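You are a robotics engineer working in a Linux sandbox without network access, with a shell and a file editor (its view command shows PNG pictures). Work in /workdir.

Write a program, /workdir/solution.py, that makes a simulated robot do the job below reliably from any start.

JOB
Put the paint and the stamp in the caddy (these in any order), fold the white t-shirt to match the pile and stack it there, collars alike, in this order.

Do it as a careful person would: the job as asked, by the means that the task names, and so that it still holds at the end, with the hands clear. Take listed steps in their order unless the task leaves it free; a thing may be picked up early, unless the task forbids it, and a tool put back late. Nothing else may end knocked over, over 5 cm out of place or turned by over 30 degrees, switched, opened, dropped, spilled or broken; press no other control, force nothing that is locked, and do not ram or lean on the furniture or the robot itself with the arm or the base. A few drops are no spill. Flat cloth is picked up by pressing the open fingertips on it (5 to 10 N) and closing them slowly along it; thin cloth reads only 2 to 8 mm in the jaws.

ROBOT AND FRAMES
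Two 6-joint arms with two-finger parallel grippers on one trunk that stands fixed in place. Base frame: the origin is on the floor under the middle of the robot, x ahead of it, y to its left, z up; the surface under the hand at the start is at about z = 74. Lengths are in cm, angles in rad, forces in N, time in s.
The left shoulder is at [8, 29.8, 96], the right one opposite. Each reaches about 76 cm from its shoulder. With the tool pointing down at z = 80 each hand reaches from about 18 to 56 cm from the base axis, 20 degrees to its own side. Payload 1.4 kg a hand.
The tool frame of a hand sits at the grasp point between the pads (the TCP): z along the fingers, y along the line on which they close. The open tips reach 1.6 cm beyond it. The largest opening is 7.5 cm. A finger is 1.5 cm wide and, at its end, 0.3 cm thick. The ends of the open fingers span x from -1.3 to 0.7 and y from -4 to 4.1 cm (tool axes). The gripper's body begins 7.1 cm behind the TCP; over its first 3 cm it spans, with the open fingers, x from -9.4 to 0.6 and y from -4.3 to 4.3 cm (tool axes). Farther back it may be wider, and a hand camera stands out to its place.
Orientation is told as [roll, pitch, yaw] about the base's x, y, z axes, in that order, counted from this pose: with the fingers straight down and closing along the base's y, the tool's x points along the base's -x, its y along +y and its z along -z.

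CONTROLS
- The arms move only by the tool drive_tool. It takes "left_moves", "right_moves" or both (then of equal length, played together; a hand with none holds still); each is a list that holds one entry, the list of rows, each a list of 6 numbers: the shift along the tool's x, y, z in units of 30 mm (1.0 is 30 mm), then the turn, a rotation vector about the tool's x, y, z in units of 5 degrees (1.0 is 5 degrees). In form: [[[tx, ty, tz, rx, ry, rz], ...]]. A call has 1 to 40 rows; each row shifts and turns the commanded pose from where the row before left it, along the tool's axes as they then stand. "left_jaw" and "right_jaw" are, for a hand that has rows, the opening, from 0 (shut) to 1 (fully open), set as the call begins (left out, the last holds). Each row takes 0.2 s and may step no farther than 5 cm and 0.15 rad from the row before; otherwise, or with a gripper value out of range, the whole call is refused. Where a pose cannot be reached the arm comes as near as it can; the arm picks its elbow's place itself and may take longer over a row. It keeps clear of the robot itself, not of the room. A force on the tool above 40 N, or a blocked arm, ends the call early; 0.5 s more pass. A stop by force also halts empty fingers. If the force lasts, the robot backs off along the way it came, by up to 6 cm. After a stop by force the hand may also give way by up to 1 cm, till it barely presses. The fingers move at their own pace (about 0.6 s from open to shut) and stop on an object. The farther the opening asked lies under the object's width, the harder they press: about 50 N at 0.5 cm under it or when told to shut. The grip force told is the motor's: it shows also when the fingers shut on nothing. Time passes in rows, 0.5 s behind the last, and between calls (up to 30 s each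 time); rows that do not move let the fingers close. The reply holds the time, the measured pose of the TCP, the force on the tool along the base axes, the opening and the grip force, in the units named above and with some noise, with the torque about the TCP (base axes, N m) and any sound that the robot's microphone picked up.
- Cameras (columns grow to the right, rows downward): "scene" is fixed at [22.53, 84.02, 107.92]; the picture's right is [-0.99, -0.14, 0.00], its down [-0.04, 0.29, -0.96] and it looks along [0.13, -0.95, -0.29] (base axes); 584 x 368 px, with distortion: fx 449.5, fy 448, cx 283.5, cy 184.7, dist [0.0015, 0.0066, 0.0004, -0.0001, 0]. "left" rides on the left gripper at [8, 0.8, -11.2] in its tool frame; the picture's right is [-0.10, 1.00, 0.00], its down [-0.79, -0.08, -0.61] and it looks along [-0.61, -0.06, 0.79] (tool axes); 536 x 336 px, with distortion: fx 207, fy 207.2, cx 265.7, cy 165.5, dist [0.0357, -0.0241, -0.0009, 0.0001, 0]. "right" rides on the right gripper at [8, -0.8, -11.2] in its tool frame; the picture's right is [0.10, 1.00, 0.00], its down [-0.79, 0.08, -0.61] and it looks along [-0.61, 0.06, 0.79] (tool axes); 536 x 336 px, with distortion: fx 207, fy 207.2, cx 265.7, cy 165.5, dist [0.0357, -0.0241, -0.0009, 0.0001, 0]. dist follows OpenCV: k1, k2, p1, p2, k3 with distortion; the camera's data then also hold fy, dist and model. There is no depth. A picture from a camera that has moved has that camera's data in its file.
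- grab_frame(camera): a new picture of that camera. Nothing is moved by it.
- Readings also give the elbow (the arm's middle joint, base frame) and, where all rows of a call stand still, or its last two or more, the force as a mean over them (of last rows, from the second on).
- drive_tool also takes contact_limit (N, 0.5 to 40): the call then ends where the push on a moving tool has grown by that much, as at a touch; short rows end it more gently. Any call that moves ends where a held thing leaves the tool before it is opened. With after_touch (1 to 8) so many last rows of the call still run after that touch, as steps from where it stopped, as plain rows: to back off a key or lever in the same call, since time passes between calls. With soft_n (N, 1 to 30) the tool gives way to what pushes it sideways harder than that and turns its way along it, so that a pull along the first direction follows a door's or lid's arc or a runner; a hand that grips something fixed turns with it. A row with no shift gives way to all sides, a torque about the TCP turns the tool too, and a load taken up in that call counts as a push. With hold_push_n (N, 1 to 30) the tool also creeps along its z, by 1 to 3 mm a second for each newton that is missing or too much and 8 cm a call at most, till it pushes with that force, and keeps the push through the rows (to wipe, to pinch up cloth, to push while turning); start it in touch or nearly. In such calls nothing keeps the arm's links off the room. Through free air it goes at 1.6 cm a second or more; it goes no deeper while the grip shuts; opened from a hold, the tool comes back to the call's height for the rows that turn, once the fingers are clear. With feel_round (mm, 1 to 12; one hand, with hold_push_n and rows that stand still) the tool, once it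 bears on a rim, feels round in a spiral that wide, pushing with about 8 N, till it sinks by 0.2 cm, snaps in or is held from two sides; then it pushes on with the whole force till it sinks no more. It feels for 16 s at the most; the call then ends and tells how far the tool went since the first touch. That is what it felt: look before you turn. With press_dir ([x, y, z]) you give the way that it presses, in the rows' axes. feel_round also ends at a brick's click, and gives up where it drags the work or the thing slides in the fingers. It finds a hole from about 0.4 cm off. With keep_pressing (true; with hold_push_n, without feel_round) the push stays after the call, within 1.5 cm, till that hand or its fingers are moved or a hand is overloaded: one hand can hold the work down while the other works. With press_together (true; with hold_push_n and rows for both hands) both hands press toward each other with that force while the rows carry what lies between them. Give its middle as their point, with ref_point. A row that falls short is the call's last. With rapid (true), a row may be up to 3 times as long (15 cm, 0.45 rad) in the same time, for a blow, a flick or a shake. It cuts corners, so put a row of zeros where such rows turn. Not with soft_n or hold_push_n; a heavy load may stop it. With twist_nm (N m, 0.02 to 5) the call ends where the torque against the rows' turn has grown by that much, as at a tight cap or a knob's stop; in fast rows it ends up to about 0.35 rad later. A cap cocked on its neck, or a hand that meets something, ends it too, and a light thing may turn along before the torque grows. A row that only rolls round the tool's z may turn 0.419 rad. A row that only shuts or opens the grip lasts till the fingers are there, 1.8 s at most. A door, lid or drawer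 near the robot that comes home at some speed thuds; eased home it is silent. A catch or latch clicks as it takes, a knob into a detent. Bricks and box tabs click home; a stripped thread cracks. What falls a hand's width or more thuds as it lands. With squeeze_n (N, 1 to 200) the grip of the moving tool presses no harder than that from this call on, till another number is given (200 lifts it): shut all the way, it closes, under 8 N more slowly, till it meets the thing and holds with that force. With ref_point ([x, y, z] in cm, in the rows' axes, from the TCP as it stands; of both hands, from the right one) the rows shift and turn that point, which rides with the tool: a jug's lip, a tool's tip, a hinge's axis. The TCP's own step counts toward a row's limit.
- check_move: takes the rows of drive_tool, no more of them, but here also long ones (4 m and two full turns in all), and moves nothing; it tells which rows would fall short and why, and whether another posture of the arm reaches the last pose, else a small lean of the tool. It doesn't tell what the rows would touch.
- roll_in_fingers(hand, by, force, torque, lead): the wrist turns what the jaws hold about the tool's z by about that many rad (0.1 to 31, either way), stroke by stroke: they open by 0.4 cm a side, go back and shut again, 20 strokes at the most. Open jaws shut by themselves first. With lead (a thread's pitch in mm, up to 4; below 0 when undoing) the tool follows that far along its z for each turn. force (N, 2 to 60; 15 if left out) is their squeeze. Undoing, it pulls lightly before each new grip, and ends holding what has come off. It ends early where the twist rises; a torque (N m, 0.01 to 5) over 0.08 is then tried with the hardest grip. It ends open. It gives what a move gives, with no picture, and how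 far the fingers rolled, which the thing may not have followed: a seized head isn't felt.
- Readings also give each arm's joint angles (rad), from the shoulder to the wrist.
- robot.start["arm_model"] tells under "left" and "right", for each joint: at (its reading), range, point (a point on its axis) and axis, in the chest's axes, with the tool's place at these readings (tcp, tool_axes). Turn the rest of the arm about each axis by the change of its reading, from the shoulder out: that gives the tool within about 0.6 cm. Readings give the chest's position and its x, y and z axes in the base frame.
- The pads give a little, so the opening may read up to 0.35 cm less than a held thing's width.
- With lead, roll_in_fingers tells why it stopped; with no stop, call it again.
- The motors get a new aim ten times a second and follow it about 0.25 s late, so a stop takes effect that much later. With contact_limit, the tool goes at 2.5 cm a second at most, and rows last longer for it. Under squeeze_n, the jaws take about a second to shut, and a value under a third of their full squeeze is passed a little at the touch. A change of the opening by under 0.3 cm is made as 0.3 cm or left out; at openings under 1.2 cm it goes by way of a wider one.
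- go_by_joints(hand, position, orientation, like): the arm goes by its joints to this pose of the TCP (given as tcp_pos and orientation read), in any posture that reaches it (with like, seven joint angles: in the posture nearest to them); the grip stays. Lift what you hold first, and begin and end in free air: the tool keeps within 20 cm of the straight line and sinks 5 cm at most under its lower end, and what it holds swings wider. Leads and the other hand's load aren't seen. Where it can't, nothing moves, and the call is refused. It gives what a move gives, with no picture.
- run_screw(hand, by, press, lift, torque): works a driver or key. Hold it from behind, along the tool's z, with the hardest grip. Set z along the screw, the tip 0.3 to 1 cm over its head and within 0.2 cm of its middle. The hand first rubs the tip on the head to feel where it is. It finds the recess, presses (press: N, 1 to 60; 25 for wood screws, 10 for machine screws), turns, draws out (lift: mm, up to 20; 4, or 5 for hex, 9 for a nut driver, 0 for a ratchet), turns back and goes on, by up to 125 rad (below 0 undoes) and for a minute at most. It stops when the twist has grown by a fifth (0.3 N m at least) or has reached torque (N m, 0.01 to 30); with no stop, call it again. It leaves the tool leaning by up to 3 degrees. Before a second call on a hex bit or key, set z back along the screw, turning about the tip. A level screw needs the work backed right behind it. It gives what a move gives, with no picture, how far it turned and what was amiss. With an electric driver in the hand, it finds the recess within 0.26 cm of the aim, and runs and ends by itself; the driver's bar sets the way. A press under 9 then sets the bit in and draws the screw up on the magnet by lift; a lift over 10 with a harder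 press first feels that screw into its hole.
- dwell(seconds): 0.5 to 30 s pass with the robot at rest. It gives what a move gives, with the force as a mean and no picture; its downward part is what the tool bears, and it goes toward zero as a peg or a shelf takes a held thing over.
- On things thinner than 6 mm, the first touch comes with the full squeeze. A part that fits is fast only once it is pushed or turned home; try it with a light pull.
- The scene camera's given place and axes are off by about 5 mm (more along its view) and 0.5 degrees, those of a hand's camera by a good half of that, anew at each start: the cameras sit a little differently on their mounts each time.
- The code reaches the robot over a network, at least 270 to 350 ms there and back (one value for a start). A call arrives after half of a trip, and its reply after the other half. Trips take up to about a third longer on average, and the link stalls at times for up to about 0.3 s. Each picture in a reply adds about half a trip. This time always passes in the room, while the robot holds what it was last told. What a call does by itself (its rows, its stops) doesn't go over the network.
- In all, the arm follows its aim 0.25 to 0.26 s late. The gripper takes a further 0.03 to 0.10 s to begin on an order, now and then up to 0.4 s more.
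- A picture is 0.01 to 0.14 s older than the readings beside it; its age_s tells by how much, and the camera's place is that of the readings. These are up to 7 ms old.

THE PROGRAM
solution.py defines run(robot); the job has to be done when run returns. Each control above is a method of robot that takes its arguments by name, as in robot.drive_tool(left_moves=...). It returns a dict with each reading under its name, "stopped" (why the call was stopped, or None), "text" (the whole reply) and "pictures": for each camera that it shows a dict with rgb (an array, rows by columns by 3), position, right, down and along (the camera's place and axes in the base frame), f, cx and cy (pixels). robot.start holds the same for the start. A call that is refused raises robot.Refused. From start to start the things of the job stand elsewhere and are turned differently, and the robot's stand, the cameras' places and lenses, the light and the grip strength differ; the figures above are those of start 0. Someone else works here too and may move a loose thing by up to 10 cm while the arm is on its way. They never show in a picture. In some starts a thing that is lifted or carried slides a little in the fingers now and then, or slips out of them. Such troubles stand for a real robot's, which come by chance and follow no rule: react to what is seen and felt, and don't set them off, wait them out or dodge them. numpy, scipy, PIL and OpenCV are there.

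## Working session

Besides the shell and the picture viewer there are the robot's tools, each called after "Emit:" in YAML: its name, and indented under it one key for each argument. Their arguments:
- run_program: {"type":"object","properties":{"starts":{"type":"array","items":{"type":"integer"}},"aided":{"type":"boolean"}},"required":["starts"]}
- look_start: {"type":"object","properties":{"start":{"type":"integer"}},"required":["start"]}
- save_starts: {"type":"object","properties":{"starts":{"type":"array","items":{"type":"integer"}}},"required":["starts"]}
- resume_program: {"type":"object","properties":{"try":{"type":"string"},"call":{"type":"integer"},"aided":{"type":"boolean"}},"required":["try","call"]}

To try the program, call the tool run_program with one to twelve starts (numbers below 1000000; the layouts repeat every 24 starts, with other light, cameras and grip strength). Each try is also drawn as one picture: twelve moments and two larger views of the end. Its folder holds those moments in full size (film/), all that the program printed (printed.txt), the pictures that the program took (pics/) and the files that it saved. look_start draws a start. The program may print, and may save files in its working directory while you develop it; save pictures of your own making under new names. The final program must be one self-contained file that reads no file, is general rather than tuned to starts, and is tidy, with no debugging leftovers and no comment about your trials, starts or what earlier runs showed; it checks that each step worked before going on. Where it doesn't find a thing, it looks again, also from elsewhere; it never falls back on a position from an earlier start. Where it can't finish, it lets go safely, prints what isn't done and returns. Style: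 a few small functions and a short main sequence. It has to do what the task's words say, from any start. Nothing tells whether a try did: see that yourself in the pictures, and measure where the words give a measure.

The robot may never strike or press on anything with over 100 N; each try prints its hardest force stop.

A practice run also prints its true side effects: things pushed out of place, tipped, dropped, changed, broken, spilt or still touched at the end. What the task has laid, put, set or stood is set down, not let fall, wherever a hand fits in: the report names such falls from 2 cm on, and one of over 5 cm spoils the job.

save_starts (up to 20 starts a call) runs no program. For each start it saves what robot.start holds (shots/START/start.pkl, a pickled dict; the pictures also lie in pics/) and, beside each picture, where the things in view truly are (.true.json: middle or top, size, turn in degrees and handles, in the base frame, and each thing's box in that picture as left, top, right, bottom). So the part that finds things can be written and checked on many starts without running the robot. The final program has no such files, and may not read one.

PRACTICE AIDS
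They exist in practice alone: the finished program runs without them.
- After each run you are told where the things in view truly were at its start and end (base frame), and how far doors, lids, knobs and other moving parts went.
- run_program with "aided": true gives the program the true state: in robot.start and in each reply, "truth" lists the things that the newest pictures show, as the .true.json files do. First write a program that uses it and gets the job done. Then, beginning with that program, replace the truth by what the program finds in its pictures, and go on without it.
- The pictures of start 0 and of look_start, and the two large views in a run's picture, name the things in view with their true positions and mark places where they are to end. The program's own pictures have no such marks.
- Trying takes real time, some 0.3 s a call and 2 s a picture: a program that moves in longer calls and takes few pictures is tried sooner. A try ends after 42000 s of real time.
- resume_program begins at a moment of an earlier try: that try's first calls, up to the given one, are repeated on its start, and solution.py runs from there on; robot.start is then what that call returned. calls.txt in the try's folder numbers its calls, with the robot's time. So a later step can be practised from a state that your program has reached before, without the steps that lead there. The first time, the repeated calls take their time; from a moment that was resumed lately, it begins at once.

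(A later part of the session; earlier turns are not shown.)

```bash
cd /workdir/dev; ls; wc -l p?_*.py; cat p9_plan.py
```

```text
M0.pkl
M1.pkl
M17.pkl
M18.pkl
M19.pkl
M4.pkl
P0.pkl
P1.pkl
P17.pkl
P19.pkl
P4.pkl
__pycache__
ba.py
ba2.py
ba3.py
ba4.py
ba5.py
build.sh
caps.pkl
col.py
coll.pkl
coll2.pkl
core.py
crop.py
devtools.py
dry.py
dry2.py
e1.py
e10.py
e11.py
e12.py
e2.py
e20.py
e3.py
e37.py
e4.py
e5.py
e6.py
e7.py
e8.py
e9.py
e_full.py
each.py
ed.py
err.py
fake.py
gaps.npy
lay.py
layouts.pkl
lib.py
m0.png
m1.png
m2.png
m3.png
m4.png
m5.png
mm.py
mo.py
mont.py
mont2.py
old
p1_geom.py
p2_vision.py
p3_rig.py
p4_survey.py
p5_things.py
p6_stow.py
p7_cloth.py
p8_shirt.py
p9_plan.py
pa_move.py
packets.pkl
pb_fold.py
pc_main.py
plank.py
q_shape.py
queue.json
rows.py
scenes.pkl
seq.sh
sheet.py
sl.py
states.pkl
t1.py
t10.py
t11.py
t12.py
t13.py
t14.py
t15.py
t16.py
t17.py
t18.py
t19.py
t2.py
t20.py
t21.py
t22.py
t23.py
t24.py
t25.py
t26.py
t27.py
t28.py
t29.py
t3.py
t30.py
t31.py
t32.py
t33.py
t34.py
t35.py
t36.py
t37.py
t38.py
t39.py
t4.py
t40.py
t41.py
t42.py
t43.py
t44.py
t45.py
t46.py
t47.py
t48.py
t49.py
t5.py
t50.py
t51.py
t52.py
t53.py
t54.py
t55.py
t56.py
t57.py
t58.py
t59.py
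t6.py
t60.py
t61.py
t7.py
t8.py
t9.py
tex.py
top.png
top.py
true_poses.pkl
v.png
v1.png
v2.png
x0_begin.py
x1_util.py
x2_fold.py
   144 p1_geom.py
   255 p2_vision.py
   264 p3_rig.py
    30 p4_survey.py
   158 p5_things.py
   154 p6_stow.py
   177 p7_cloth.py
   121 p8_shirt.py
   209 p9_plan.py
   159 pa_move.py
   330 pb_fold.py
    51 pc_main.py
  2052 total


# ---------------------------------------------------------------- choosing where to work

def off_shelf(xy):
    x, y = xy[..., 0] - 16, abs(xy[..., 1]) - 43.5
    return np.hypot(np.maximum(x, 0), np.maximum(y, 0)) + np.minimum(np.maximum(x, y), 0)


class Space:
    """By how many cm places on the table are free, or within the reach of a hand."""

    def __init__(self, rig, without=(), also=()):
        self.grid, self.inside = rig.table.grid, rig.table.inside
        posts = [p for name, p in rig.obstacles.items() if name not in without] + [thing.posts() for thing in also]
        posts = np.vstack([np.zeros(4)] + posts)
        distance, nearest = cKDTree(posts[:, :2]).query(self.grid.xy)
        self.clear = self.grid.distance(distance - posts[nearest, 2] < 2) + 2
        self.open = np.minimum.reduce([self.inside, self.clear - 1, off_shelf(self.grid.xy) - 2])

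    def free(self, xy):
        return self.grid.value(self.open + 30, xy) - 30

    def reach(self, hand, xy, height=0.0, yaw=None):
        """For fingertips at a height; a pinch whose yaw is set can't lean as far outward."""
        radius, farthest = np.linalg.norm(xy - BASE[hand][:2], axis=-1), np.interp(height, [0, 8, 23, 45, 60], [64, 72, 74, 71, 61])
        if yaw is not None:
            farthest = np.minimum(farthest, 55 + 18 * abs(np.cos(yaw - azimuth(hand, xy))))
        wrist = xy + (BASE[hand][:2] - xy) * (0.5 - 23.5 / np.maximum(radius, 47))[..., None]
        margins = [farthest - radius, radius - 18, 2 * (off_shelf(wrist) - 8)]
        return np.minimum.reduce(margins + [self.grid.value(self.clear, xy) - 5] * (height < 12))

    def both(self, places, height=0.0, yaw=None):
        """For both hands at once, whose arms, seen from above, have to stay apart."""
        left, right = ([BASE[h][:2] + share * (places[h] - BASE[h][:2]) for share in (0.4, 0.6, 0.8, 1)] for h in HANDS)
        return np.min([np.linalg.norm(a - b, axis=-1) - 8 for a in left for b in right]
                      + [20 * (2.0 - abs(bearing_of(places))), (places["left"] - places["right"])[..., 1] + 12]
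                      + [self.reach(h, places[h], height, yaw) for h in HANDS], 0)

    def ranked(self, margins, angles=np.arange(36) * np.pi / 18, cost=lambda sites: 0, count=1):
        """The sites that leave the widest margins, and how tight each is."""
        x, y, angle = np.meshgrid(np.arange(10, 78, 2.0), np.arange(-74, 62, 2.0), angles)
        sites = Site(np.column_stack([x.ravel(), y.ravel()]), angle.ravel())
        tight = tightness(margins(sites)).sum(0) + cost(sites)
        order = np.argsort(tight)[:count]
        return sites[order], tight[order]

    def best(self, *arguments, **options):
        sites, tight = self.ranked(*arguments, **options)
        return sites[0], tight[0]


def tightness(margins):
    """Near 0 for a wide margin, over 1 for one that is missing."""
    return np.exp(-np.clip(margins, -60, 60) / 2.5)


def route(space, thing, goal):
    """A thing at seven places on its way to a goal; the way keeps clear of everything else, with a bend at the fourth."""
    stops, posts = np.vstack([goal.xy, space.grid.xy[::4, ::4].reshape(-1, 2)]), thing.posts()
    costs = 0.02 * np.linalg.norm(stops - goal.xy, axis=1)
    for end in (thing.xy, goal.xy):
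        places = end + np.linspace(0, 1, 9)[:, None, None] * (stops - end)
        overlap = (posts[:, 2] - space.free(places[..., None, :] + posts[:, :2] - thing.xy)).max(-1)
        costs = costs + np.linalg.norm(stops - end, axis=1) * (1 + 0.5 * np.maximum(overlap, 0).mean(0))
    bend = stops[np.argmin(costs)]
    places = np.vstack([np.linspace(thing.xy, bend, 4), np.linspace(bend, goal.xy, 4)[1:]])
    gone = np.cumsum(np.r_[0, np.linalg.norm(np.diff(places, axis=0), axis=1) + 1e-6])
    return [Thing(thing.kind, [*xy, thing.yaw + s / gone[-1] * wrap(goal.yaw - thing.yaw)]) for xy, s in zip(places, gone)]


TRAIL = 36.0


def trail_site(rig, hand):
    """Where one hand can draw the hanging shirt out along the table, and the other pinch its tail."""
    space, picker = Space(rig), other(hand)
    return space.best(lambda s: [space.reach(hand, s(0, 0), 56), space.reach(hand, s(TRAIL, 0), 20)]
                      + [space.both({hand: s(TRAIL, 0), picker: s(a, 0)}, 20) - 6 for a in (4, 12)]
                      + [space.reach(picker, s(a, 0)) - 3 for a in (2, 12)]
                      + [space.free(s(a, b)) for a, b in ((-3, 0), (10, 10), (10, -10), (TRAIL, 8), (TRAIL, -8))])[0]


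class Drape:
    """A way to lay cloth out behind the line between the hands.

    Its outline is given as (ahead, half width), the next pinches as (ahead, aside) for both hands, all from that line;
    of pinches that are a choice, one will do.  A side is 1 if the left hand is on the left of the way that the hands go, else -1.
    """

    def __init__(self, width, outline, pinches=(), choice=False, yaw=None, path=None, widest=58):
        self.width, self.widest, self.length = width, widest, -outline[0][0]
        self.pinches, self.choice, self.yaw = pinches, choice, yaw
        self.path = path or [(-self.length - 6, self.length + 4), (4 - self.length, self.length - 6), (-5, 3), (0, 1)]
        self.rows = [[(a, b) for b in np.linspace(-1, 1, 7) * np.interp(a, *np.transpose(outline))]
                     for a in np.linspace(-self.length, 3, 6)]

    def covers(self, site):
        return [site(*point) for row in self.rows for point in row]

    def margins(self, space, s, side):
        yaw, start = None if self.yaw is None else s.angle + self.yaw, [(self.path[0][0], b) for b in (-12, -4, 4, 12)]
        pinches = [space.both({h: s(a, side * b) for h, (a, b) in zip(HANDS, pair)}, 0, yaw) for pair in self.pinches]
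        return ([space.both(s.ends(a, side * self.width / 2), height) for a, height in (self.path[0], (0, 0))]
                + [np.min([space.free(s(*point)) for point in row], 0) for row in self.rows + [start]]
                + ([np.max(pinches, 0), np.maximum(np.min(pinches, 0), -3)] if self.choice else pinches))

    def place(self, space, cost=lambda sites, side: 0, sides=(1, -1)):
        """The best site, how tight it is, and the side."""
        return min(((*space.best(lambda s: self.margins(space, s, side), cost=lambda s: cost(s, side)), side) for side in sides),
                   key=lambda option: option[1])


BY_DIAGONAL = Drape(49, [(-31, 13), (-15, 20), (0, 26)], [((0, 25), (-30, -12)), ((-30, 12), (0, -25))])
BY_SLEEVES = Drape(46, [(-34, 16), (-20, 16), (-9, 21), (0, 24)], [((-12, 14), (-12, -14))], yaw=np.pi / 2)
BY_HEM = Drape(29, [(-42, 8), (-36, 23), (-28, 22), (-14, 16), (0, 16)], [((-19, 14), (-19, -14))], yaw=np.pi / 2)
# By a hem corner and the sleeve above it, for each hand that may hold the sleeve.
BY_SIDE = {h: Drape(36, [(-38, 15), (-30, 20), (0, 20)], list(permutations([(0, 17 * k), (-38, 11 * k)])), choice=True)
           for h, k in zip(HANDS, (1, -1))}
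# Slack, so that each hand can reach the corner that the other one held.
TO_SWAP = Drape(37, [(-24, 15), (0, 20)], [((0, -18), (0, 18))], path=[(-20, 38), (-22, 20), (-5, 3), (0, 1)], widest=38)
# A steep landing would tuck the hem under.
BY_MIDDLE = Drape(29, [(-21, 16), (-12, 22), (-3, 20), (0, 17)], path=[(-31.5, 23.5), (-23.5, 18), (-6, 3.5), (0, 1)])

# The last fold: the hands hold the halved shirt along a line beside its middle, and go (outward, height) over the pile.
FOLD_LINE = 7.0
ZIGZAG = [(3.0, 32), (-18.5, 9.3), (-11, 7.5), (-4, 3), (0, 1)]


class Stacking:
    """How the shirt gets on the pile: on which side it is held (1: its left), and which hand has the collar end (1: left)."""

    def __init__(self, side, collar):
        self.side, self.collar, self.half = side, collar, -9.0 * side * collar

    def rim(self, pile):
        """The frame, facing outward, of the line on the pile at which the hands end."""
        return Site(pile(-2.0, 5.7 * self.side), pile.angle + self.side * np.pi / 2)

    def line(self, crease):
        """The places of the hands on a shirt that was halved at a site."""
        return {h: crease(-10 - 9 * k * self.collar, -FOLD_LINE * self.side) for h, k in zip(HANDS, (1, -1))}

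    def piles(self, space, home):
        """Places near its home at which both hands get over the pile, and how tight they are."""
        def margins(s):
            return ([space.both(self.rim(s).ends(a, self.half), PILE.height + z) for a, z in (ZIGZAG[0], ZIGZAG[1], ZIGZAG[-1])]
                    + [space.free(s(a, b)) + 1 for a in (-11, 11) for b in (-9, 9)]
                    + [space.reach("right", s.origin) - 4, off_shelf(s.origin) - 21])

        return space.ranked(margins, [home.yaw], lambda s: 0.1 * np.linalg.norm(s.origin - home.xy, axis=1), 120)

    def creases(self, space, side, angle, pile):
        """The same for halving a shirt whose collar points at an angle, so that the hands can take it on to the pile."""
        def margins(s):
            line, goals = self.line(s), self.rim(pile).ends(0, self.half)
            twists = [easier_yaw(h, line[h], goals[h], s.angle + np.pi / 2, bearing_of(goals) - bearing_of(line))[1] for h in HANDS]
            return BY_MIDDLE.margins(space, s, side) + [space.both(line, 0, s.angle + np.pi / 2), 10 * (2.3 - np.maximum(*twists))]

        return space.ranked(margins, cost=lambda s: sum(wrap(s.angle + np.pi - a) ** 2 for a in (angle, pile.angle)), count=1500)

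    def place(self, rig, side, angle):
        """Choose both, so that the pile doesn't meet the halved shirt on its way; return how tight that is."""
        home = rig.things[PILE]
        piles, for_pile = self.piles(Space(rig, without=["pile"]), home)
        creases, for_shirt = self.creases(Space(rig), -side, angle, piles[0])
        cloth = home.site.local(np.array(BY_MIDDLE.covers(creases)))
        gaps = [np.min([np.maximum(abs(cloth[..., 0] - a) - 11.5, abs(cloth[..., 1] - b) - 9.5) for a, b in (goal, 0.7 * goal)], (0, 1))
                for goal in home.site.local(piles.origin)]
        tight = for_pile[:, None] + for_shirt + 2 * tightness(gaps)
        i, j = np.unravel_index(np.argmin(tight), tight.shape)
        self.pile, self.crease = Thing(PILE, [*piles.origin[i], home.yaw]), creases[j]
        self.dev = np.round([for_pile[i], for_shirt[j], gaps[i][j], i, j], 1) #DEV
        return tight[i, j]


def plan_opening(rig):
    """Where to lay the shirt by its sleeves, with its collar about as on the pile; how tight that is, and the side."""
    return BY_SLEEVES.place(Space(rig), lambda s, side: wrap(s.angle - rig.things[PILE].yaw) ** 2)


def plan_drape(rig, drape, bearing=None):
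    """The same for any drape: the open shirt lies alike by its hem and its sleeves, the rest with little turning of the hands."""
    if drape not in (BY_SLEEVES, BY_HEM):
        return drape.place(Space(rig), lambda s, side: 0 if bearing is None else 0.3 * (bearing_of(s.ends(0, side)) - bearing) ** 2)
    cuffs, tight, side = plan_opening(rig)
    if drape is BY_SLEEVES:
        return cuffs, tight, side
    return drape.place(Space(rig), lambda s, side: wrap(s.angle + np.pi - cuffs.angle) ** 2, [-side])


def plan_stacking(rig, side, angle):
    """The best way to the pile for a shirt that was laid open with a side and its collar at an angle; how tight it is."""
    plans = [Stacking(*signs) for signs in product((1, -1), repeat=2)]
    return min(((plan, plan.place(rig, side, angle)) for plan in plans), key=lambda option: option[1])


def workplace(rig):
    """How tight the whole folding is as things stand, and the places on the table that it takes up."""
    cuffs, for_opening, side = plan_opening(rig)
    plan, for_stacking = plan_stacking(rig, side, cuffs.angle)
    tight, used = for_opening + for_stacking, BY_SLEEVES.covers(cuffs) + BY_MIDDLE.covers(plan.crease)
    used += [post[:2] for pile in route(Space(rig, without=["pile"]), rig.things[PILE], plan.pile) for post in pile.posts()]
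    rig.dev2 = [cuffs, side, plan, for_opening] #DEV
    for drape, weight in ((BY_DIAGONAL, 1), (TO_SWAP, 1), (BY_HEM, 0.5), (BY_SIDE["left"], 0.2), (BY_SIDE["right"], 0.2)):
        site, more, _ = plan_drape(rig, drape)
        tight, used = tight + weight * more, used + drape.covers(site)
        rig.dev2 += [site, more] #DEV
    return tight, used
```

```bash
cd /workdir/dev; cat pb_fold.py
```

```text
# ---------------------------------------------------------------- opening the shirt out

PATIENCE = 2400.0


def put_down(rig):
    """Lay down what cloth the hands hold, let go and take them away."""
    carrying = [h for h in HANDS if holding(rig, h) and tips(rig, h)[2] > 8][:1]
    for hand in sorted(HANDS, key=carrying.count):
        if hand in carrying:
            site = trail_site(rig, hand)
            rig.shirt = site(15, 0)
            with suppress(Missed):
                sweep(rig, {hand: [(*site(4, 0), 48), (*site(26, 0), 3)]})
        let_go(rig, [hand])
        rig.travel({hand: parked(hand)})


@contextmanager
def recovering(rig):
    """If something is missed, put the shirt down and go on."""
    try:
        yield
    except Missed as trouble: #DEV
        log('MISSED', trouble); put_down(rig) #DEV
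    except Missed:
        put_down(rig)


def take_corner(rig, sight, attempt):
    """Pinch a corner of the shirt that sticks out and is easy to reach; return the hand that has it."""
    plans = []
    for xy, yaw in (sight.corner(way(attempt + k * 2 * np.pi / 5), 2.6) for k in range(5)):
        spots, room = max((plan_corners(rig, {h: (xy, yaw)}) for h in HANDS), key=lambda plan: plan[1])
        plans.append((5 * min(room, 0.08) + sight.sharpness(xy), spots))
    spots = sorted(plans, key=lambda plan: plan[0])[-1 - attempt % 2][1]
    pinch(rig, spots)
    return next(iter(spots))


def find_tail(rig, hand, site):
    """Where to pinch the end of the shirt that a hand has drawn out from a site; None if it doesn't lie clear of that hand."""
    picker, views, near = other(hand), [], site(8, 0)
    for _ in range(3):
        poses = [pose for twist in (0, 0.6, -0.6, 1.2, -1.2) if (pose := vantage(rig, picker, near, twist=twist))]
        if not poses:
            return None
        rig.travel({picker: max(poses, key=lambda pose: min(6, apart({picker: pose, hand: rig.pose(hand)})))})
        views.append(rig.look(picker))
        sight, before = Sight(rig, views, near), near
        if not sight.area:
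            return None
        near, yaw = sight.corner(-site.ahead)
        if (tips(rig, hand)[:2] - near) @ site.ahead < 11:
            return None
        if np.linalg.norm(near - before) < 7:
            break
    return near, yaw


def take_tail(rig, hand):
    """Lift the shirt by one hand and draw it out; the other hand pinches what hung lowest.  Returns how far apart they hold it."""
    site, picker = trail_site(rig, hand), other(hand)
    rig.shirt = site(8, 0)
    for top, run in ((57, TRAIL), (37, 32)):
        rig.travel({picker: parked(picker)}, jaws={picker: 7.5})
        sweep(rig, {hand: [(*(tips(rig, hand)[:2] + site.origin) / 2, top - 12), (*site.origin, top)]},
              {hand: azimuth(hand, site.origin)}, hold=2)
        sweep(rig, {hand: [(*site(8, 0), top - 7), (*site(run, 0), top - run)]})
        tail = find_tail(rig, hand, site)
        if tail:
            length = np.linalg.norm(tail[0] - tips(rig, hand)[:2]) + tips(rig, hand)[2]
            log('LENGTH', length, top) #DEV
            pinch(rig, plan_corners(rig, {picker: tail})[0])
            return length
    raise Missed("the shirt's tail was not found")


def spread(rig, drape, site, side):
    """Hang the shirt between the hands, widen them till it is taut, and lay it out at a site."""
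    log('spread', site.origin, round(site.angle, 2), side) #DEV
    rig.shirt = site(-drape.length / 2, 0)
    yaws = {h: easier_yaw(h, xy, xy, heading(unit(xy - site.origin) + site.ahead), 0)[0] for h, xy in site.ends(0, 20 * side).items()}
    for width in np.arange(np.clip(span(rig), min(drape.width - 6, 30), drape.width - 2), drape.widest, 3.5):
        lay(rig, site, side * width / 2, drape.path[:1], yaws, within=9)
        log('gap', width, span(rig)) #DEV
        if width - span(rig) > 2.6:
            break
    lay(rig, site, side * (span(rig) + 0.5) / 2, drape.path[1:], yaws)
    let_go(rig, HANDS)


def lay_by_diagonal(rig, sight, attempt):
    """From any heap to a shirt that lies folded once: what hangs lowest, twice over, are a sleeve and the far hem corner."""
    hand = take_corner(rig, sight, attempt)
    for enough in (47, 45.5, 45.5, 0):
        if take_tail(rig, hand) > enough:
            break
        let_go(rig, [hand])
        hand = other(hand)
    site, _, side = plan_drape(rig, BY_DIAGONAL, bearing_of({h: tips(rig, h) for h in HANDS}))
    spread(rig, BY_DIAGONAL, site, side)


def flopped(sight, body):
    """Whether the collar has flopped over or under, as it does when the shirt hangs by its sleeves; it may hide the print."""
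    emblem = sight.emblem()
    return sight.extent(body, 0)[1] < (35 if emblem is None else max(35, body.local(emblem)[0] + 10.8))


def handholds(sight, side, cuffs, last):
    """Corners for both hands, and a drape, by which the shirt gets nearer to lying open and face up; the best first.

    Where that is known, cuffs tell each hand the direction in which its sleeve sticks out.
    """
    def both_ways(corners, drapes=(BY_SLEEVES, TO_SWAP)):
        return list(zip((dict(zip(HANDS, corners)), dict(zip(HANDS, corners[::-1]))), drapes))

    (body, flaw), loose, shows = body_of(sight), loose_corners(sight), sight.emblem() is not None
    holds = both_ways([sight.corner(cuffs[h]) for h in HANDS]) if cuffs else []
    if flaw < 1.5 or (body and sight.area > 1150):
        facing = side if shows or flopped(sight, body) else -side
        sleeves, hem = ([sight.corner(unit(k * body.aside + lead * body.ahead)) for k in (facing, -facing)] for lead in (0.2, -1))
        by_sleeves, by_hem = both_ways(sleeves), both_ways(hem, (BY_HEM, BY_HEM))
        hem_first = last is not BY_HEM and (flopped(sight, body) or (shows and last is BY_SLEEVES))
        return holds + (by_hem + by_sleeves if hem_first else by_sleeves + by_hem)
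    if cuffs or not loose:
        return holds
    if np.linalg.norm(loose[0][0] - loose[1][0]) >= 34:
        return both_ways(loose[:2][::(side if shows else -side) * loose[2]])
    return sorted(both_ways(loose[:2], BY_SIDE.values()), key=lambda hold: -hold[0]["left"][0][1])


def lay_by_corners(rig, holds):
    """Lay the shirt out by the first of some handholds that the hands can reach; return its drape, or None."""
    for corners, drape in holds:
        spots, room = plan_corners(rig, corners)
        log('   hold', [k for k, v in globals().items() if v is drape], corners['left'][0], corners['right'][0], round(room, 2)) #DEV
        if room > -0.02 and corners["left"][0][1] > corners["right"][0][1] - 14:
            site, _, side = plan_drape(rig, drape, bearing_of({h: xy for h, (xy, yaw) in corners.items()}))
            log('   tight', round(_, 1)) #DEV
            pinch(rig, spots)
            rig.cuffs = None
            spread(rig, drape, site, side)
            if drape is TO_SWAP:
                rig.cuffs = {h: unit(xy - site.origin) for h, xy in site.ends(0.4, -side).items()}
            return drape
    return None


def waist_of(sight):
    """The frame of the line on which to halve a shirt that lies open with its face up; None if it doesn't."""
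    (body, flaw), emblem = body_of(sight), sight.emblem()
    if flaw >= 1 or emblem is None or flopped(sight, body):
        return None
    # The hem may be turned over, so the collar and the print count.
    return Site(body((sight.extent(body, 0)[1] + body.local(emblem)[0]) / 2 - 14.9, 0), body.angle)


def open_out(rig, side):
    """Handle the shirt till it lies ready for halving; return its sight and its waist."""
    drape, in_a_row = None, 0
    for attempt in range(18):
        sight = find_shirt(rig)
        waist = waist_of(sight)
        log('LIE', attempt, 'area', sight.area, 'face', sight.emblem() is not None, 'flaw', round(body_of(sight)[1], 2), 'cuffs', bool(rig.cuffs), 'waist', waist and (waist.origin, round(waist.angle, 2), Space(rig).both(waist.ends(0, 14 * side), 0, waist.angle + np.pi / 2))); draw(rig, sight, f'o{rig.robot.n}', [c for hold in handholds(sight, side, rig.cuffs, drape)[:1] for c in hold[0].values()]) #DEV
        if waist and Space(rig).both(waist.ends(0, 14 * side), 0, waist.angle + np.pi / 2) > -3:
            return sight, waist
        in_time(rig) #DEV
        if rig.now["t"] > PATIENCE:
            break
        holds = handholds(sight, side, rig.cuffs, drape) if in_a_row < 7 else []
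        drape, in_a_row = None, in_a_row + 1
        with recovering(rig):
            drape = lay_by_corners(rig, holds)
            if not drape:
                rig.cuffs, in_a_row = None, 0
                lay_by_diagonal(rig, sight, attempt)
    raise Failed("the shirt could not be opened out")


# ---------------------------------------------------------------- folding and stacking

def lift_line(rig, places, pull, path, **options):
    """Raise the pinched line, pulled a little taut, along a path of (shift, height); return half its length."""
    middle = (places["left"] + places["right"]) / 2
    sweep(rig, {h: [(*(xy + pull * unit(xy - middle) + shift), height) for shift, height in path] for h, xy in places.items()},
          pressing=True, **options)
    return np.linalg.norm(places["left"] - middle) + pull


def fold_in_half(rig, sight, waist, side):
    """Pinch a ridge across the open shirt and lay it down with the chest on top; return the plan for the rest."""
    across, plan = Site(waist.origin, waist.angle + np.pi / 2), plan_stacking(rig, side, waist.angle)[0]
    low, high = sight.extent(across, 1.5)
    ends, goals = dict(zip(HANDS, [across(high - 1.3, 0), across(low + 1.3, 0)][::side])), plan.crease.ends(0, -14 * side)
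    log('PLAN side', side, 'held', plan.side, 'collar', plan.collar, 'pile', plan.pile.xy, 'crease', plan.crease.origin, plan.crease.angle, plan.dev) #DEV
    pinch(rig, plan_line(rig, ends, goals, across.angle)[0], 3.6)
    half = -side * lift_line(rig, ends, 0.6, [(0, 13), (0, 25)], lean=0.1)
    rig.shirt = plan.crease(-11, 0)
    lay(rig, plan.crease, half, BY_MIDDLE.path[:1], lean=0.1, hold=3)
    lay(rig, plan.crease, half, BY_MIDDLE.path[1:], lean=0.1, step=2.5)
    let_go(rig, HANDS, 2.4)
    rig.cuffs = {h: unit(xy - plan.crease(2, 0)) for h, xy in goals.items()}
    return plan


def fold_line(sight, plan, leeway):
    """The places at which the hands take the halved shirt for the last fold; None if its halves don't lie on each other."""
    site, asides, aside, emblem = plan.crease, np.arange(-11, 12, 2.0), -FOLD_LINE * plan.side, sight.emblem()
    if emblem is None:
        log('HALVED', site.origin, site.angle, 'no print') #DEV
        return None
    for _ in range(3):
        slope, offset = np.polyfit(asides, [sight.extent(site, b)[1] for b in asides], 1)
        site = Site(site(offset, 0), site.angle - np.arctan(slope))
        site = Site(site(0, site.local(emblem)[1]), site.angle)
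    chest, depths = -site.local(emblem)[0], np.array([-sight.extent(site, b * plan.side)[0] for b in (-7.2, 7.2, -12.4, 12.4)])
    sleeves, middle = np.abs(sight.sides(site, range(-17, -2))).max(0), sight.sides(site, [-1]).mean()
    flaws = [abs(chest - 8.7) / 1.3, (depths.max() - chest - 13.3) / 1.6, (chest + 13.3 - depths[:2].min()) / 1.7, abs(middle) / 1.7,
             (19.5 - sleeves.min()) / 2]
    log('HALVED', site.origin, site.angle, 'depths', np.array(depths), 'sleeves', sleeves, 'middle', round(middle, 1), 'print', site.local(emblem), 'flaws', np.array(flaws), 'area', sight.area) #DEV
    if max(flaws) > leeway:
        return None
    # Both halves have to be in the pinch; the longer the chest's half, the shorter the hem's, which is hidden.
    depth = min(18.9 - abs(chest - 7.5), depths[2] - 1.2)
    return dict(zip(HANDS, [site(-depth, aside), site(sight.extent(site, aside)[1] - 1.2, aside)][::plan.collar]))


def halve(rig):
    """Open the shirt out and halve it till that has gone well; return its sight, the plan and the places for the last fold."""
    side = plan_opening(rig)[2]
    for attempt in range(6):
        with recovering(rig):
            plan = fold_in_half(rig, *open_out(rig, side), side)
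            sight = see_shirt(rig, rig.shirt, 1.0)
            places = fold_line(sight, plan, 1 + 0.2 * attempt)
            draw(rig, sight, f'h{rig.robot.n}') #DEV
            if places:
                return sight, plan, places
    raise Failed("the shirt could not be folded in half")


def plan_last_fold(rig, places, goals):
    """Pinches that lean as the hands will have to at their goals on the pile: turning a pinch would shift the fold."""
    ends, first = {h: np.r_[xy, PILE.height + 1] for h, xy in goals.items()}, plan_line(rig, places, goals, bearing_of(places))[0]
    with rig.ignoring("pile"):
        poses = choose(rig, {h: kept_options(h, ends, grips_of(first)) for h in HANDS}, 2.0)[0]
    tilts = [min(np.arctan2(-poses[h][1][2, 0], -poses[h][1][2, 2]), 0.72) for h in HANDS]
    return plan_line(rig, places, goals, bearing_of(places), tilts)[0]


def fold_onto_pile(rig, plan, places):
    """Lift the halved shirt along a line beside its middle, and lay it on the pile so that both sides go under."""
    rim, outward = plan.rim(rig.things[PILE].site), way(bearing_of(places)) * np.sign(plan.half)
    spots = plan_last_fold(rig, places, rim.ends(0, plan.half))
    log('fold pinch') #DEV
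    pinch(rig, spots, 5.4)
    grips, path = grips_of(spots), np.array(ZIGZAG) + [0, PILE.height]
    half = np.sign(plan.half) * lift_line(rig, places, 0.3, [(-6 * outward, 16), (0, 31), (0, 37)], grips=grips)
    rig.shirt = rig.things[PILE].xy
    lay(rig, rim, half, path[:1], grips=grips, hold=5)
    film(rig) #DEV
    lay(rig, rim, half, path[1:2], grips=grips, step=3)
    with rig.ignoring("pile"):
        lay(rig, rim, half, path[2:], grips=grips, step=2.5)
        lags = {h: rim.local(tips(rig, h)[:2])[0] * rim.ahead for h in HANDS}
        sweep(rig, {h: [(*(xy - lags[h]), path[-1, 1])] for h, xy in rim.ends(0, half).items()}, grips=grips, pressing=True)
    log('   END', *[np.r_[rim.local(tips(rig, h)[:2]), tips(rig, h)[2], (rig.pose(h)[1][:2, 2] @ np.array([rim.ahead, rim.aside]).T), spots[h][1][:2, 2] @ outward] for h in HANDS], 'lags', *lags.values(), 'gap', apart({h: rig.pose(h) for h in HANDS}, 1)) #DEV
    let_go(rig, HANDS, 2.6)


def edges_of(sight, site):
    """From where to where ahead a packet reaches, and by how much anything sticks out beyond that."""
    edges = np.median([sight.extent(site, b) for b in range(-6, 7, 2)], 0)
    return edges, np.abs(np.percentile(site.local(sight.cells)[:, 0], (0.2, 99.8)) - edges).max()


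def lies_neatly(rig):
    """Whether the shirt covers the pile evenly, in its size and with its print showing in the middle."""
    pile = rig.things[PILE].site
    sight = see_shirt(rig, pile.origin, PILE.height + 2)
    low = Sight(rig, sight.views, pile.origin, PILE.height + 0.5)
    if min(sight.area, low.area) < 250 or sight.emblem() is None:
        log('PACKET no print', sight.area); draw(rig, sight, f'k{rig.robot.n}') #DEV
        return False
    edges, beyond = zip(edges_of(low, pile), edges_of(sight, Site(pile.origin, pile.angle + np.pi / 2)))
    emblem, size = pile.local(sight.emblem()) - np.mean(edges, 1), np.array([[22.6], [18.7]])
    log('PACKET', np.ravel(edges), 'size', np.diff(edges).ravel(), 'out', np.array(beyond), 'print', emblem, 'area', sight.area, 'pile', pile.origin, pile.angle); draw(rig, sight, f'k{rig.robot.n}'); film(rig) #DEV
    return (np.abs(np.diff(edges) - size).max() < 2.4 and np.abs(np.abs(edges) - size / 2).max() < 2.4 and max(beyond) < 1.6
            and abs(emblem[1]) < 2.3 and emblem[0] < 0.5)


def clear_pile(rig, home):
    """Take the shirt off the pile if it lies there, and draw the pile out of the way again."""
    for _ in range(4):
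        sight = see_shirt(rig, rig.things[PILE].xy, PILE.height + 1)
        covered = np.array([xy for xy in sight.cells[::16] if ground(rig, xy)])
        if len(covered) < 8:
            break
        middle = covered[np.argmin(np.linalg.norm(covered - covered.mean(0), axis=1))]
        spots = max((plan_corners(rig, {h: (middle, azimuth(h, middle))}) for h in HANDS), key=lambda plan: plan[1])[0]
        with suppress(Missed):
            pinch(rig, spots, 5.0)
            sweep(rig, {h: [(*middle, 45)] for h in spots})
        put_down(rig)
    see_again(rig, rig.things[PILE])
    drag_pile(rig, home)


def fold_and_stack(rig, home):
    """Fold the shirt onto the pile, which is drawn within the reach of both hands for it."""
    for attempt in range(5):
        if attempt:
            in_time(rig, 2500) #DEV
            clear_pile(rig, home)
        sight, plan, places = halve(rig)
        with recovering(rig):
            see_again(rig, rig.things[PILE])
            with rig.minding(sight.cells[::80], 3):
                drag_pile(rig, plan.pile)
            rig.cuffs = None
            fold_onto_pile(rig, plan, places)
            if lies_neatly(rig):
                return
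        if rig.now["t"] > PATIENCE - 500:
            break
    raise Failed("the shirt is not folded neatly on the pile")
```

```bash
cd /workdir/dev; cat pa_move.py; cat pc_main.py
```

```text
# ---------------------------------------------------------------- moving the caddy and the pile aside, and back

LOAD = ("caddy", "stamp", "paint")


def parking(rig):
    """A place to which one hand can slide the caddy out of the way of the folding; where it stands, if that is as good."""
    caddy, space = rig.things[CADDY], Space(rig, without=LOAD)
    options = [(workplace(rig)[0] - 1, caddy)]
    with rig.ignoring(*LOAD):
        tight, used = workplace(rig)
    for hand in HANDS:
        site, more = space.best(lambda s: [cKDTree(used).query(s.origin)[0] - 13, space.free(s.origin) - 7, space.reach(hand, s.origin) - 6],
                                [0.0], lambda s: 0.03 * np.linalg.norm(s.origin - caddy.xy, axis=1))
        goal = Thing(CADDY, [*site.origin, caddy.yaw + azimuth(hand, site.origin) - azimuth(hand, caddy.xy)])
        with rig.minding(rig.heap, 6):
            options.append((tight + more + 200 * max(0.02 - plan_caddy(rig, goal)[0], 0), goal))
    log('parking', [(round(t, 1), c.xy) for t, c in options]) #DEV
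    return min(options, key=lambda option: option[0])[1]


def plan_slide(rig, thing, goal, holds, height, width, moving):
    """The room, the hand and the poses of the best way to slide a thing to a goal, by one of some holds (ahead, aside, yaw)."""
    way_there, plans = route(Space(rig, without=moving), thing, goal), []
    for hand, (ahead, aside, yaw), tilt in product(HANDS, holds, np.arange(-0.1, 0.85, 0.1)):
        poses = [tips_at(t.site(ahead, aside), height, attitude(t.yaw + yaw, tilt)) for t in way_there]
        with rig.ignoring(*moving):
            room = min(rig.room(hand, pose, width) for pose in poses[1:] + [(p + 3 * UP, R) for p, R in poses[::6]])
        with rig.ignoring(thing.kind.name):
            room_at_start = rig.room(hand, poses[0], width)
        effort = 0.02 * (abs(tilt - 0.2) + abs(twist_of(hand, poses[3])) + 0.3 * abs(ahead))
        plans.append((3 * min(room, 0.1) + min(room_at_start, 0.05) - effort, room, hand, poses))
    log('plan_slide', *[(round(p[0], 2), round(p[1], 2), p[2], p[3][0][0], p[3][0][1][:, 2], p[3][3][0], p[3][-1][0]) for p in [max(plans, key=lambda plan: plan[0])]]) #DEV
    return max(plans, key=lambda plan: plan[0])[1:]


def plan_caddy(rig, goal):
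    return plan_slide(rig, rig.things[CADDY], goal, list(product((-1.5, 0, 1.5), (-4.15, 4.15), (0, np.pi))), 1.8, 2.6, LOAD)


def slide_caddy(rig, goal):
    """Take the caddy by the middle of a long wall and slide it, till it stands at a goal."""
    for _ in range(5):
        if rig.things[CADDY].near(goal, 2.5, 0.25):
            return
        _, hand, poses = plan_caddy(rig, goal)
        p, R = poses[0]
        above = rig.raised(hand, poses[0], p[2] + 10)
        rig.travel({hand: above, other(hand): parked(other(hand))}, jaws={hand: 2.6})
        rig.settle({hand: above})
        if rig.move({hand: [(p + 3 * UP, R), (p, R)]}, step=1.5):
            rig.grip({hand: 0}, rows=4, squeeze_n=15)
            if holding(rig, hand):
                rig.move({hand: [(q + 0.2 * UP, Q) for q, Q in poses[1:]]}, step=1.5, swing=0.06)
        rig.grip({hand: 2.6}, squeeze_n=200)
        p, R = rig.pose(hand)
        rig.move({hand: [rig.raised(hand, (p, R), p[2] + rise) for rise in (4, 11)]}, step=2)
        see_caddy(rig, goal)
    if not rig.things[CADDY].near(goal, 4.0, 0.4):
        raise Failed("the caddy could not be moved")


def see_caddy(rig, expected):
    """Find the caddy, whose ends look alike, and what is in it."""
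    caddy = locate(rig, CADDY, expected.xy)
    rig.note(Thing(CADDY, [*caddy.xy, expected.yaw + wrap(2 * (caddy.yaw - expected.yaw)) / 2]))
    for kind in (STAMP, PAINT):
        locate(rig, kind, caddy.xy)


def drag_pile(rig, goal):
    """Press on the bare pile ahead of its middle and draw it along, till it lies at a goal; tell whether it does."""
    for _ in range(3):
        pile = rig.things[PILE]
        if pile.near(goal, 3.0, np.pi):
            return True
        toward = unit(route(Space(rig, without=["pile"]), pile, goal)[3].xy - pile.xy)
        lead = pile.site.local(pile.xy + 3.5 * toward) + [0.7, 0]
        beyond = Thing(PILE, [*(goal.xy + 2.2 * unit(goal.xy - pile.xy)), pile.yaw])
        _, hand, poses = plan_slide(rig, pile, beyond, [(*lead, k * np.pi / 6) for k in range(12)], PILE.height, 0.0, ["pile"])
        press_on(rig, {hand: (pile.site(*lead), poses[0][1])}, 0.0)
        rows = [between(a, b, share) for a, b in zip(poses, poses[1:]) for share in np.linspace(0, 1, 1 + rows_for(a, b, 1.3, 0.1))[1:]]
        rig.drive({hand: [pressed(hand, rig.as_read(hand, pose), 6.0) for pose in rows]}, pressing=True)
        rig.aim[hand] = rig.read(hand)
        let_go(rig, [hand], 0.0)
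        see_again(rig, Thing(PILE, [*goal.xy, pile.yaw]))
    return rig.things[PILE].near(goal, 5.0, np.pi)


def strokes(stack, shift, turned):
    """Pushes on the sides of the stack that help to shift and turn it: the side's frame, where to touch it and the stroke."""
    for k in range(4):
        side, (depth, width) = Site(stack.xy, stack.yaw + k * np.pi / 2), (11.0, 9.0)[::(-1) ** k]
        slant = np.clip(wrap(heading(shift) - side.angle), -0.45, 0.45)
        length = min(shift @ way(side.angle + slant), 8.0)
        if length > 0.7:
            lever = np.clip(80 * turned / length, -5, 5)
            aside = np.clip(-(lever + depth * np.sin(slant)) / np.cos(slant), 3.5 - width, width - 3.5)
            yield side, side(-depth, aside), length * way(side.angle + slant)


def push_stack(rig, stack, shift, turned):
    """One push with shut fingertips low on the stack's side, the fingers leaning away from it; returns the stroke."""
    plans = []
    for side, touch, stroke in strokes(stack, shift, turned):
        for hand, askew, lean in product(HANDS, np.linspace(-1.6, 1.6, 9), (0.3, 0.15, 0.0)):
            R = attitude(side.angle + np.pi + askew, lean + 0.3 * abs(np.sin(askew)), side.angle)
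            poses = [tips_at(xy, 0.8, R) for xy in (touch - 4.2 * side.ahead, touch - 1.5 * side.ahead, touch + stroke - 1.0 * side.ahead)]
            with rig.ignoring("pile"):
                room = min(rig.room(hand, pose, 0.0) for pose in poses[::2])
            gain = 1 - np.linalg.norm(shift - stroke) / np.linalg.norm(shift)
            plans.append((gain + 20 * min(room, 0.03) + min(room, 0.1) + 0.3 * lean - 0.02 * abs(askew), hand, poses, stroke))
    _, hand, (start, touch, end), stroke = max(plans, key=lambda plan: plan[0])
    log('push', round(_, 2), hand, touch[0], touch[1][:, 2], 'stroke', stroke, 'shift', shift, 'turn', round(turned, 2)) #DEV
    rig.travel({hand: rig.raised(hand, start, TABLE + 13), other(hand): parked(other(hand))}, jaws={hand: 0})
    rig.move({hand: [start]}, step=2.5)
    rig.settle({hand: start}, 0.4)
    rig.move({hand: [touch, end]}, step=1.3)
    back = end[0] + start[0] - touch[0], end[1]
    rig.move({hand: [back, rig.raised(hand, back, TABLE + 13)]})
    return stroke


def see_again(rig, expected):
    """Find the pile near where it should have got to; it hasn't turned by as much as an eighth."""
    for twists in ((-0.6, 0.6), (-1.3, 0, 1.3)):
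        found = find(look_at(rig, expected.xy, twists), expected.kind, rig.table, expected)
        log('see_again', found and (found.xy, round(np.degrees(found.yaw)), found.misfit), 'TRUE', [(t['centre'], t['yaw'] + 90) for t in rig.robot.truth or [] if 'yellow' in t['name']]) #DEV
        if found and found.misfit < (1.5 if found.kind is STACK else 0.8):
            return rig.note(Thing(found.kind, [*found.xy, expected.yaw + wrap(4 * (found.yaw - expected.yaw)) / 4]))
    found = locate(rig, expected.kind)
    return rig.note(Thing(found.kind, [*found.xy, expected.yaw + wrap(4 * (found.yaw - expected.yaw)) / 4]))


def resting_place(home):
    """The pile's old place, or one so near it that it will do, at which the shirt on it stays off the robot's shelf."""
    def cost(place):
        room = off_shelf(Thing(STACK, [*home.xy, home.yaw] + place).posts()[:, :2]).min() - 2.6
        return np.linalg.norm(place[:2]) + 10 * abs(place[2]) - 5 * min(room, 0)

    places = [np.r_[r * way(a), yaw] for r in np.arange(0, 3.7, 0.6) for a in np.arange(0, 6.2, 0.3) for yaw in (-0.2, 0, 0.2)]
    return Thing(STACK, [*home.xy, home.yaw] + min(places, key=cost))


def push_home(rig, home):
    """Push the pile, with the shirt on it, back to where it lay."""
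    pile, rest, space = rig.things[PILE], resting_place(home), Space(rig, without=["pile"])
    stack = see_again(rig, Thing(STACK, [*pile.xy, pile.yaw]))
    goal = Thing(STACK, [*(rest.xy + stack.xy - pile.xy), rest.yaw + stack.yaw - pile.yaw])
    for _ in range(24):
        if stack.near(goal, min(4.6 - np.linalg.norm(rest.xy - home.xy), 2.5), 0.28):
            return
        bend = route(space, stack, goal)[3].xy
        shift = (bend if np.linalg.norm(bend - stack.xy) > 3 else goal.xy) - stack.xy
        stroke = push_stack(rig, stack, shift, wrap(goal.yaw - stack.yaw))
        stack = see_again(rig, Thing(STACK, [*(stack.xy + stroke), stack.yaw]))
    raise Failed("the pile is not back in its place")


# ---------------------------------------------------------------- the job

def put_away(rig):
    with rig.minding(rig.heap, 6):
        stow(rig)


def make_room(rig):
    goal = parking(rig)
    with rig.minding(rig.heap, 6):
        slide_caddy(rig, goal)


def return_pile(rig, home):
    if not rig.things[PILE].near(home, 3.0, 0.25):
        (push_home if ground(rig, rig.shirt) else drag_pile)(rig, home)


def return_caddy(rig, home):
    see_caddy(rig, rig.things[CADDY])
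    slide_caddy(rig, home)
    stow(rig)


def done(rig, step, *arguments):
    """Take a step; if it can't be done, say so and let go safely."""
    try:
        step(rig, *arguments)
        return True
    except (Failed, Missed, rig.robot.Refused) as trouble:
        print(f"Not done ({step.__name__}): {trouble}")
        put_down(rig)
        return False


def run(robot):
    robot = Spy(robot) #DEV
    rig = Rig(robot)
    robot.rig = rig #DEV
    if done(rig, take_stock) and done(rig, put_away):
        pile, caddy = rig.things[PILE], rig.things[CADDY]
        rig.homes = pile, caddy; save('stowed', (rig, [], None)) #DEV
        done(rig, make_room)
        done(rig, fold_and_stack, pile)
        done(rig, return_pile, pile)
        done(rig, return_caddy, caddy)
    else:
        print("Not done: the shirt is not folded")
    rig.travel({h: parked(h) for h in HANDS}, jaws={h: 7.5 for h in HANDS})
```

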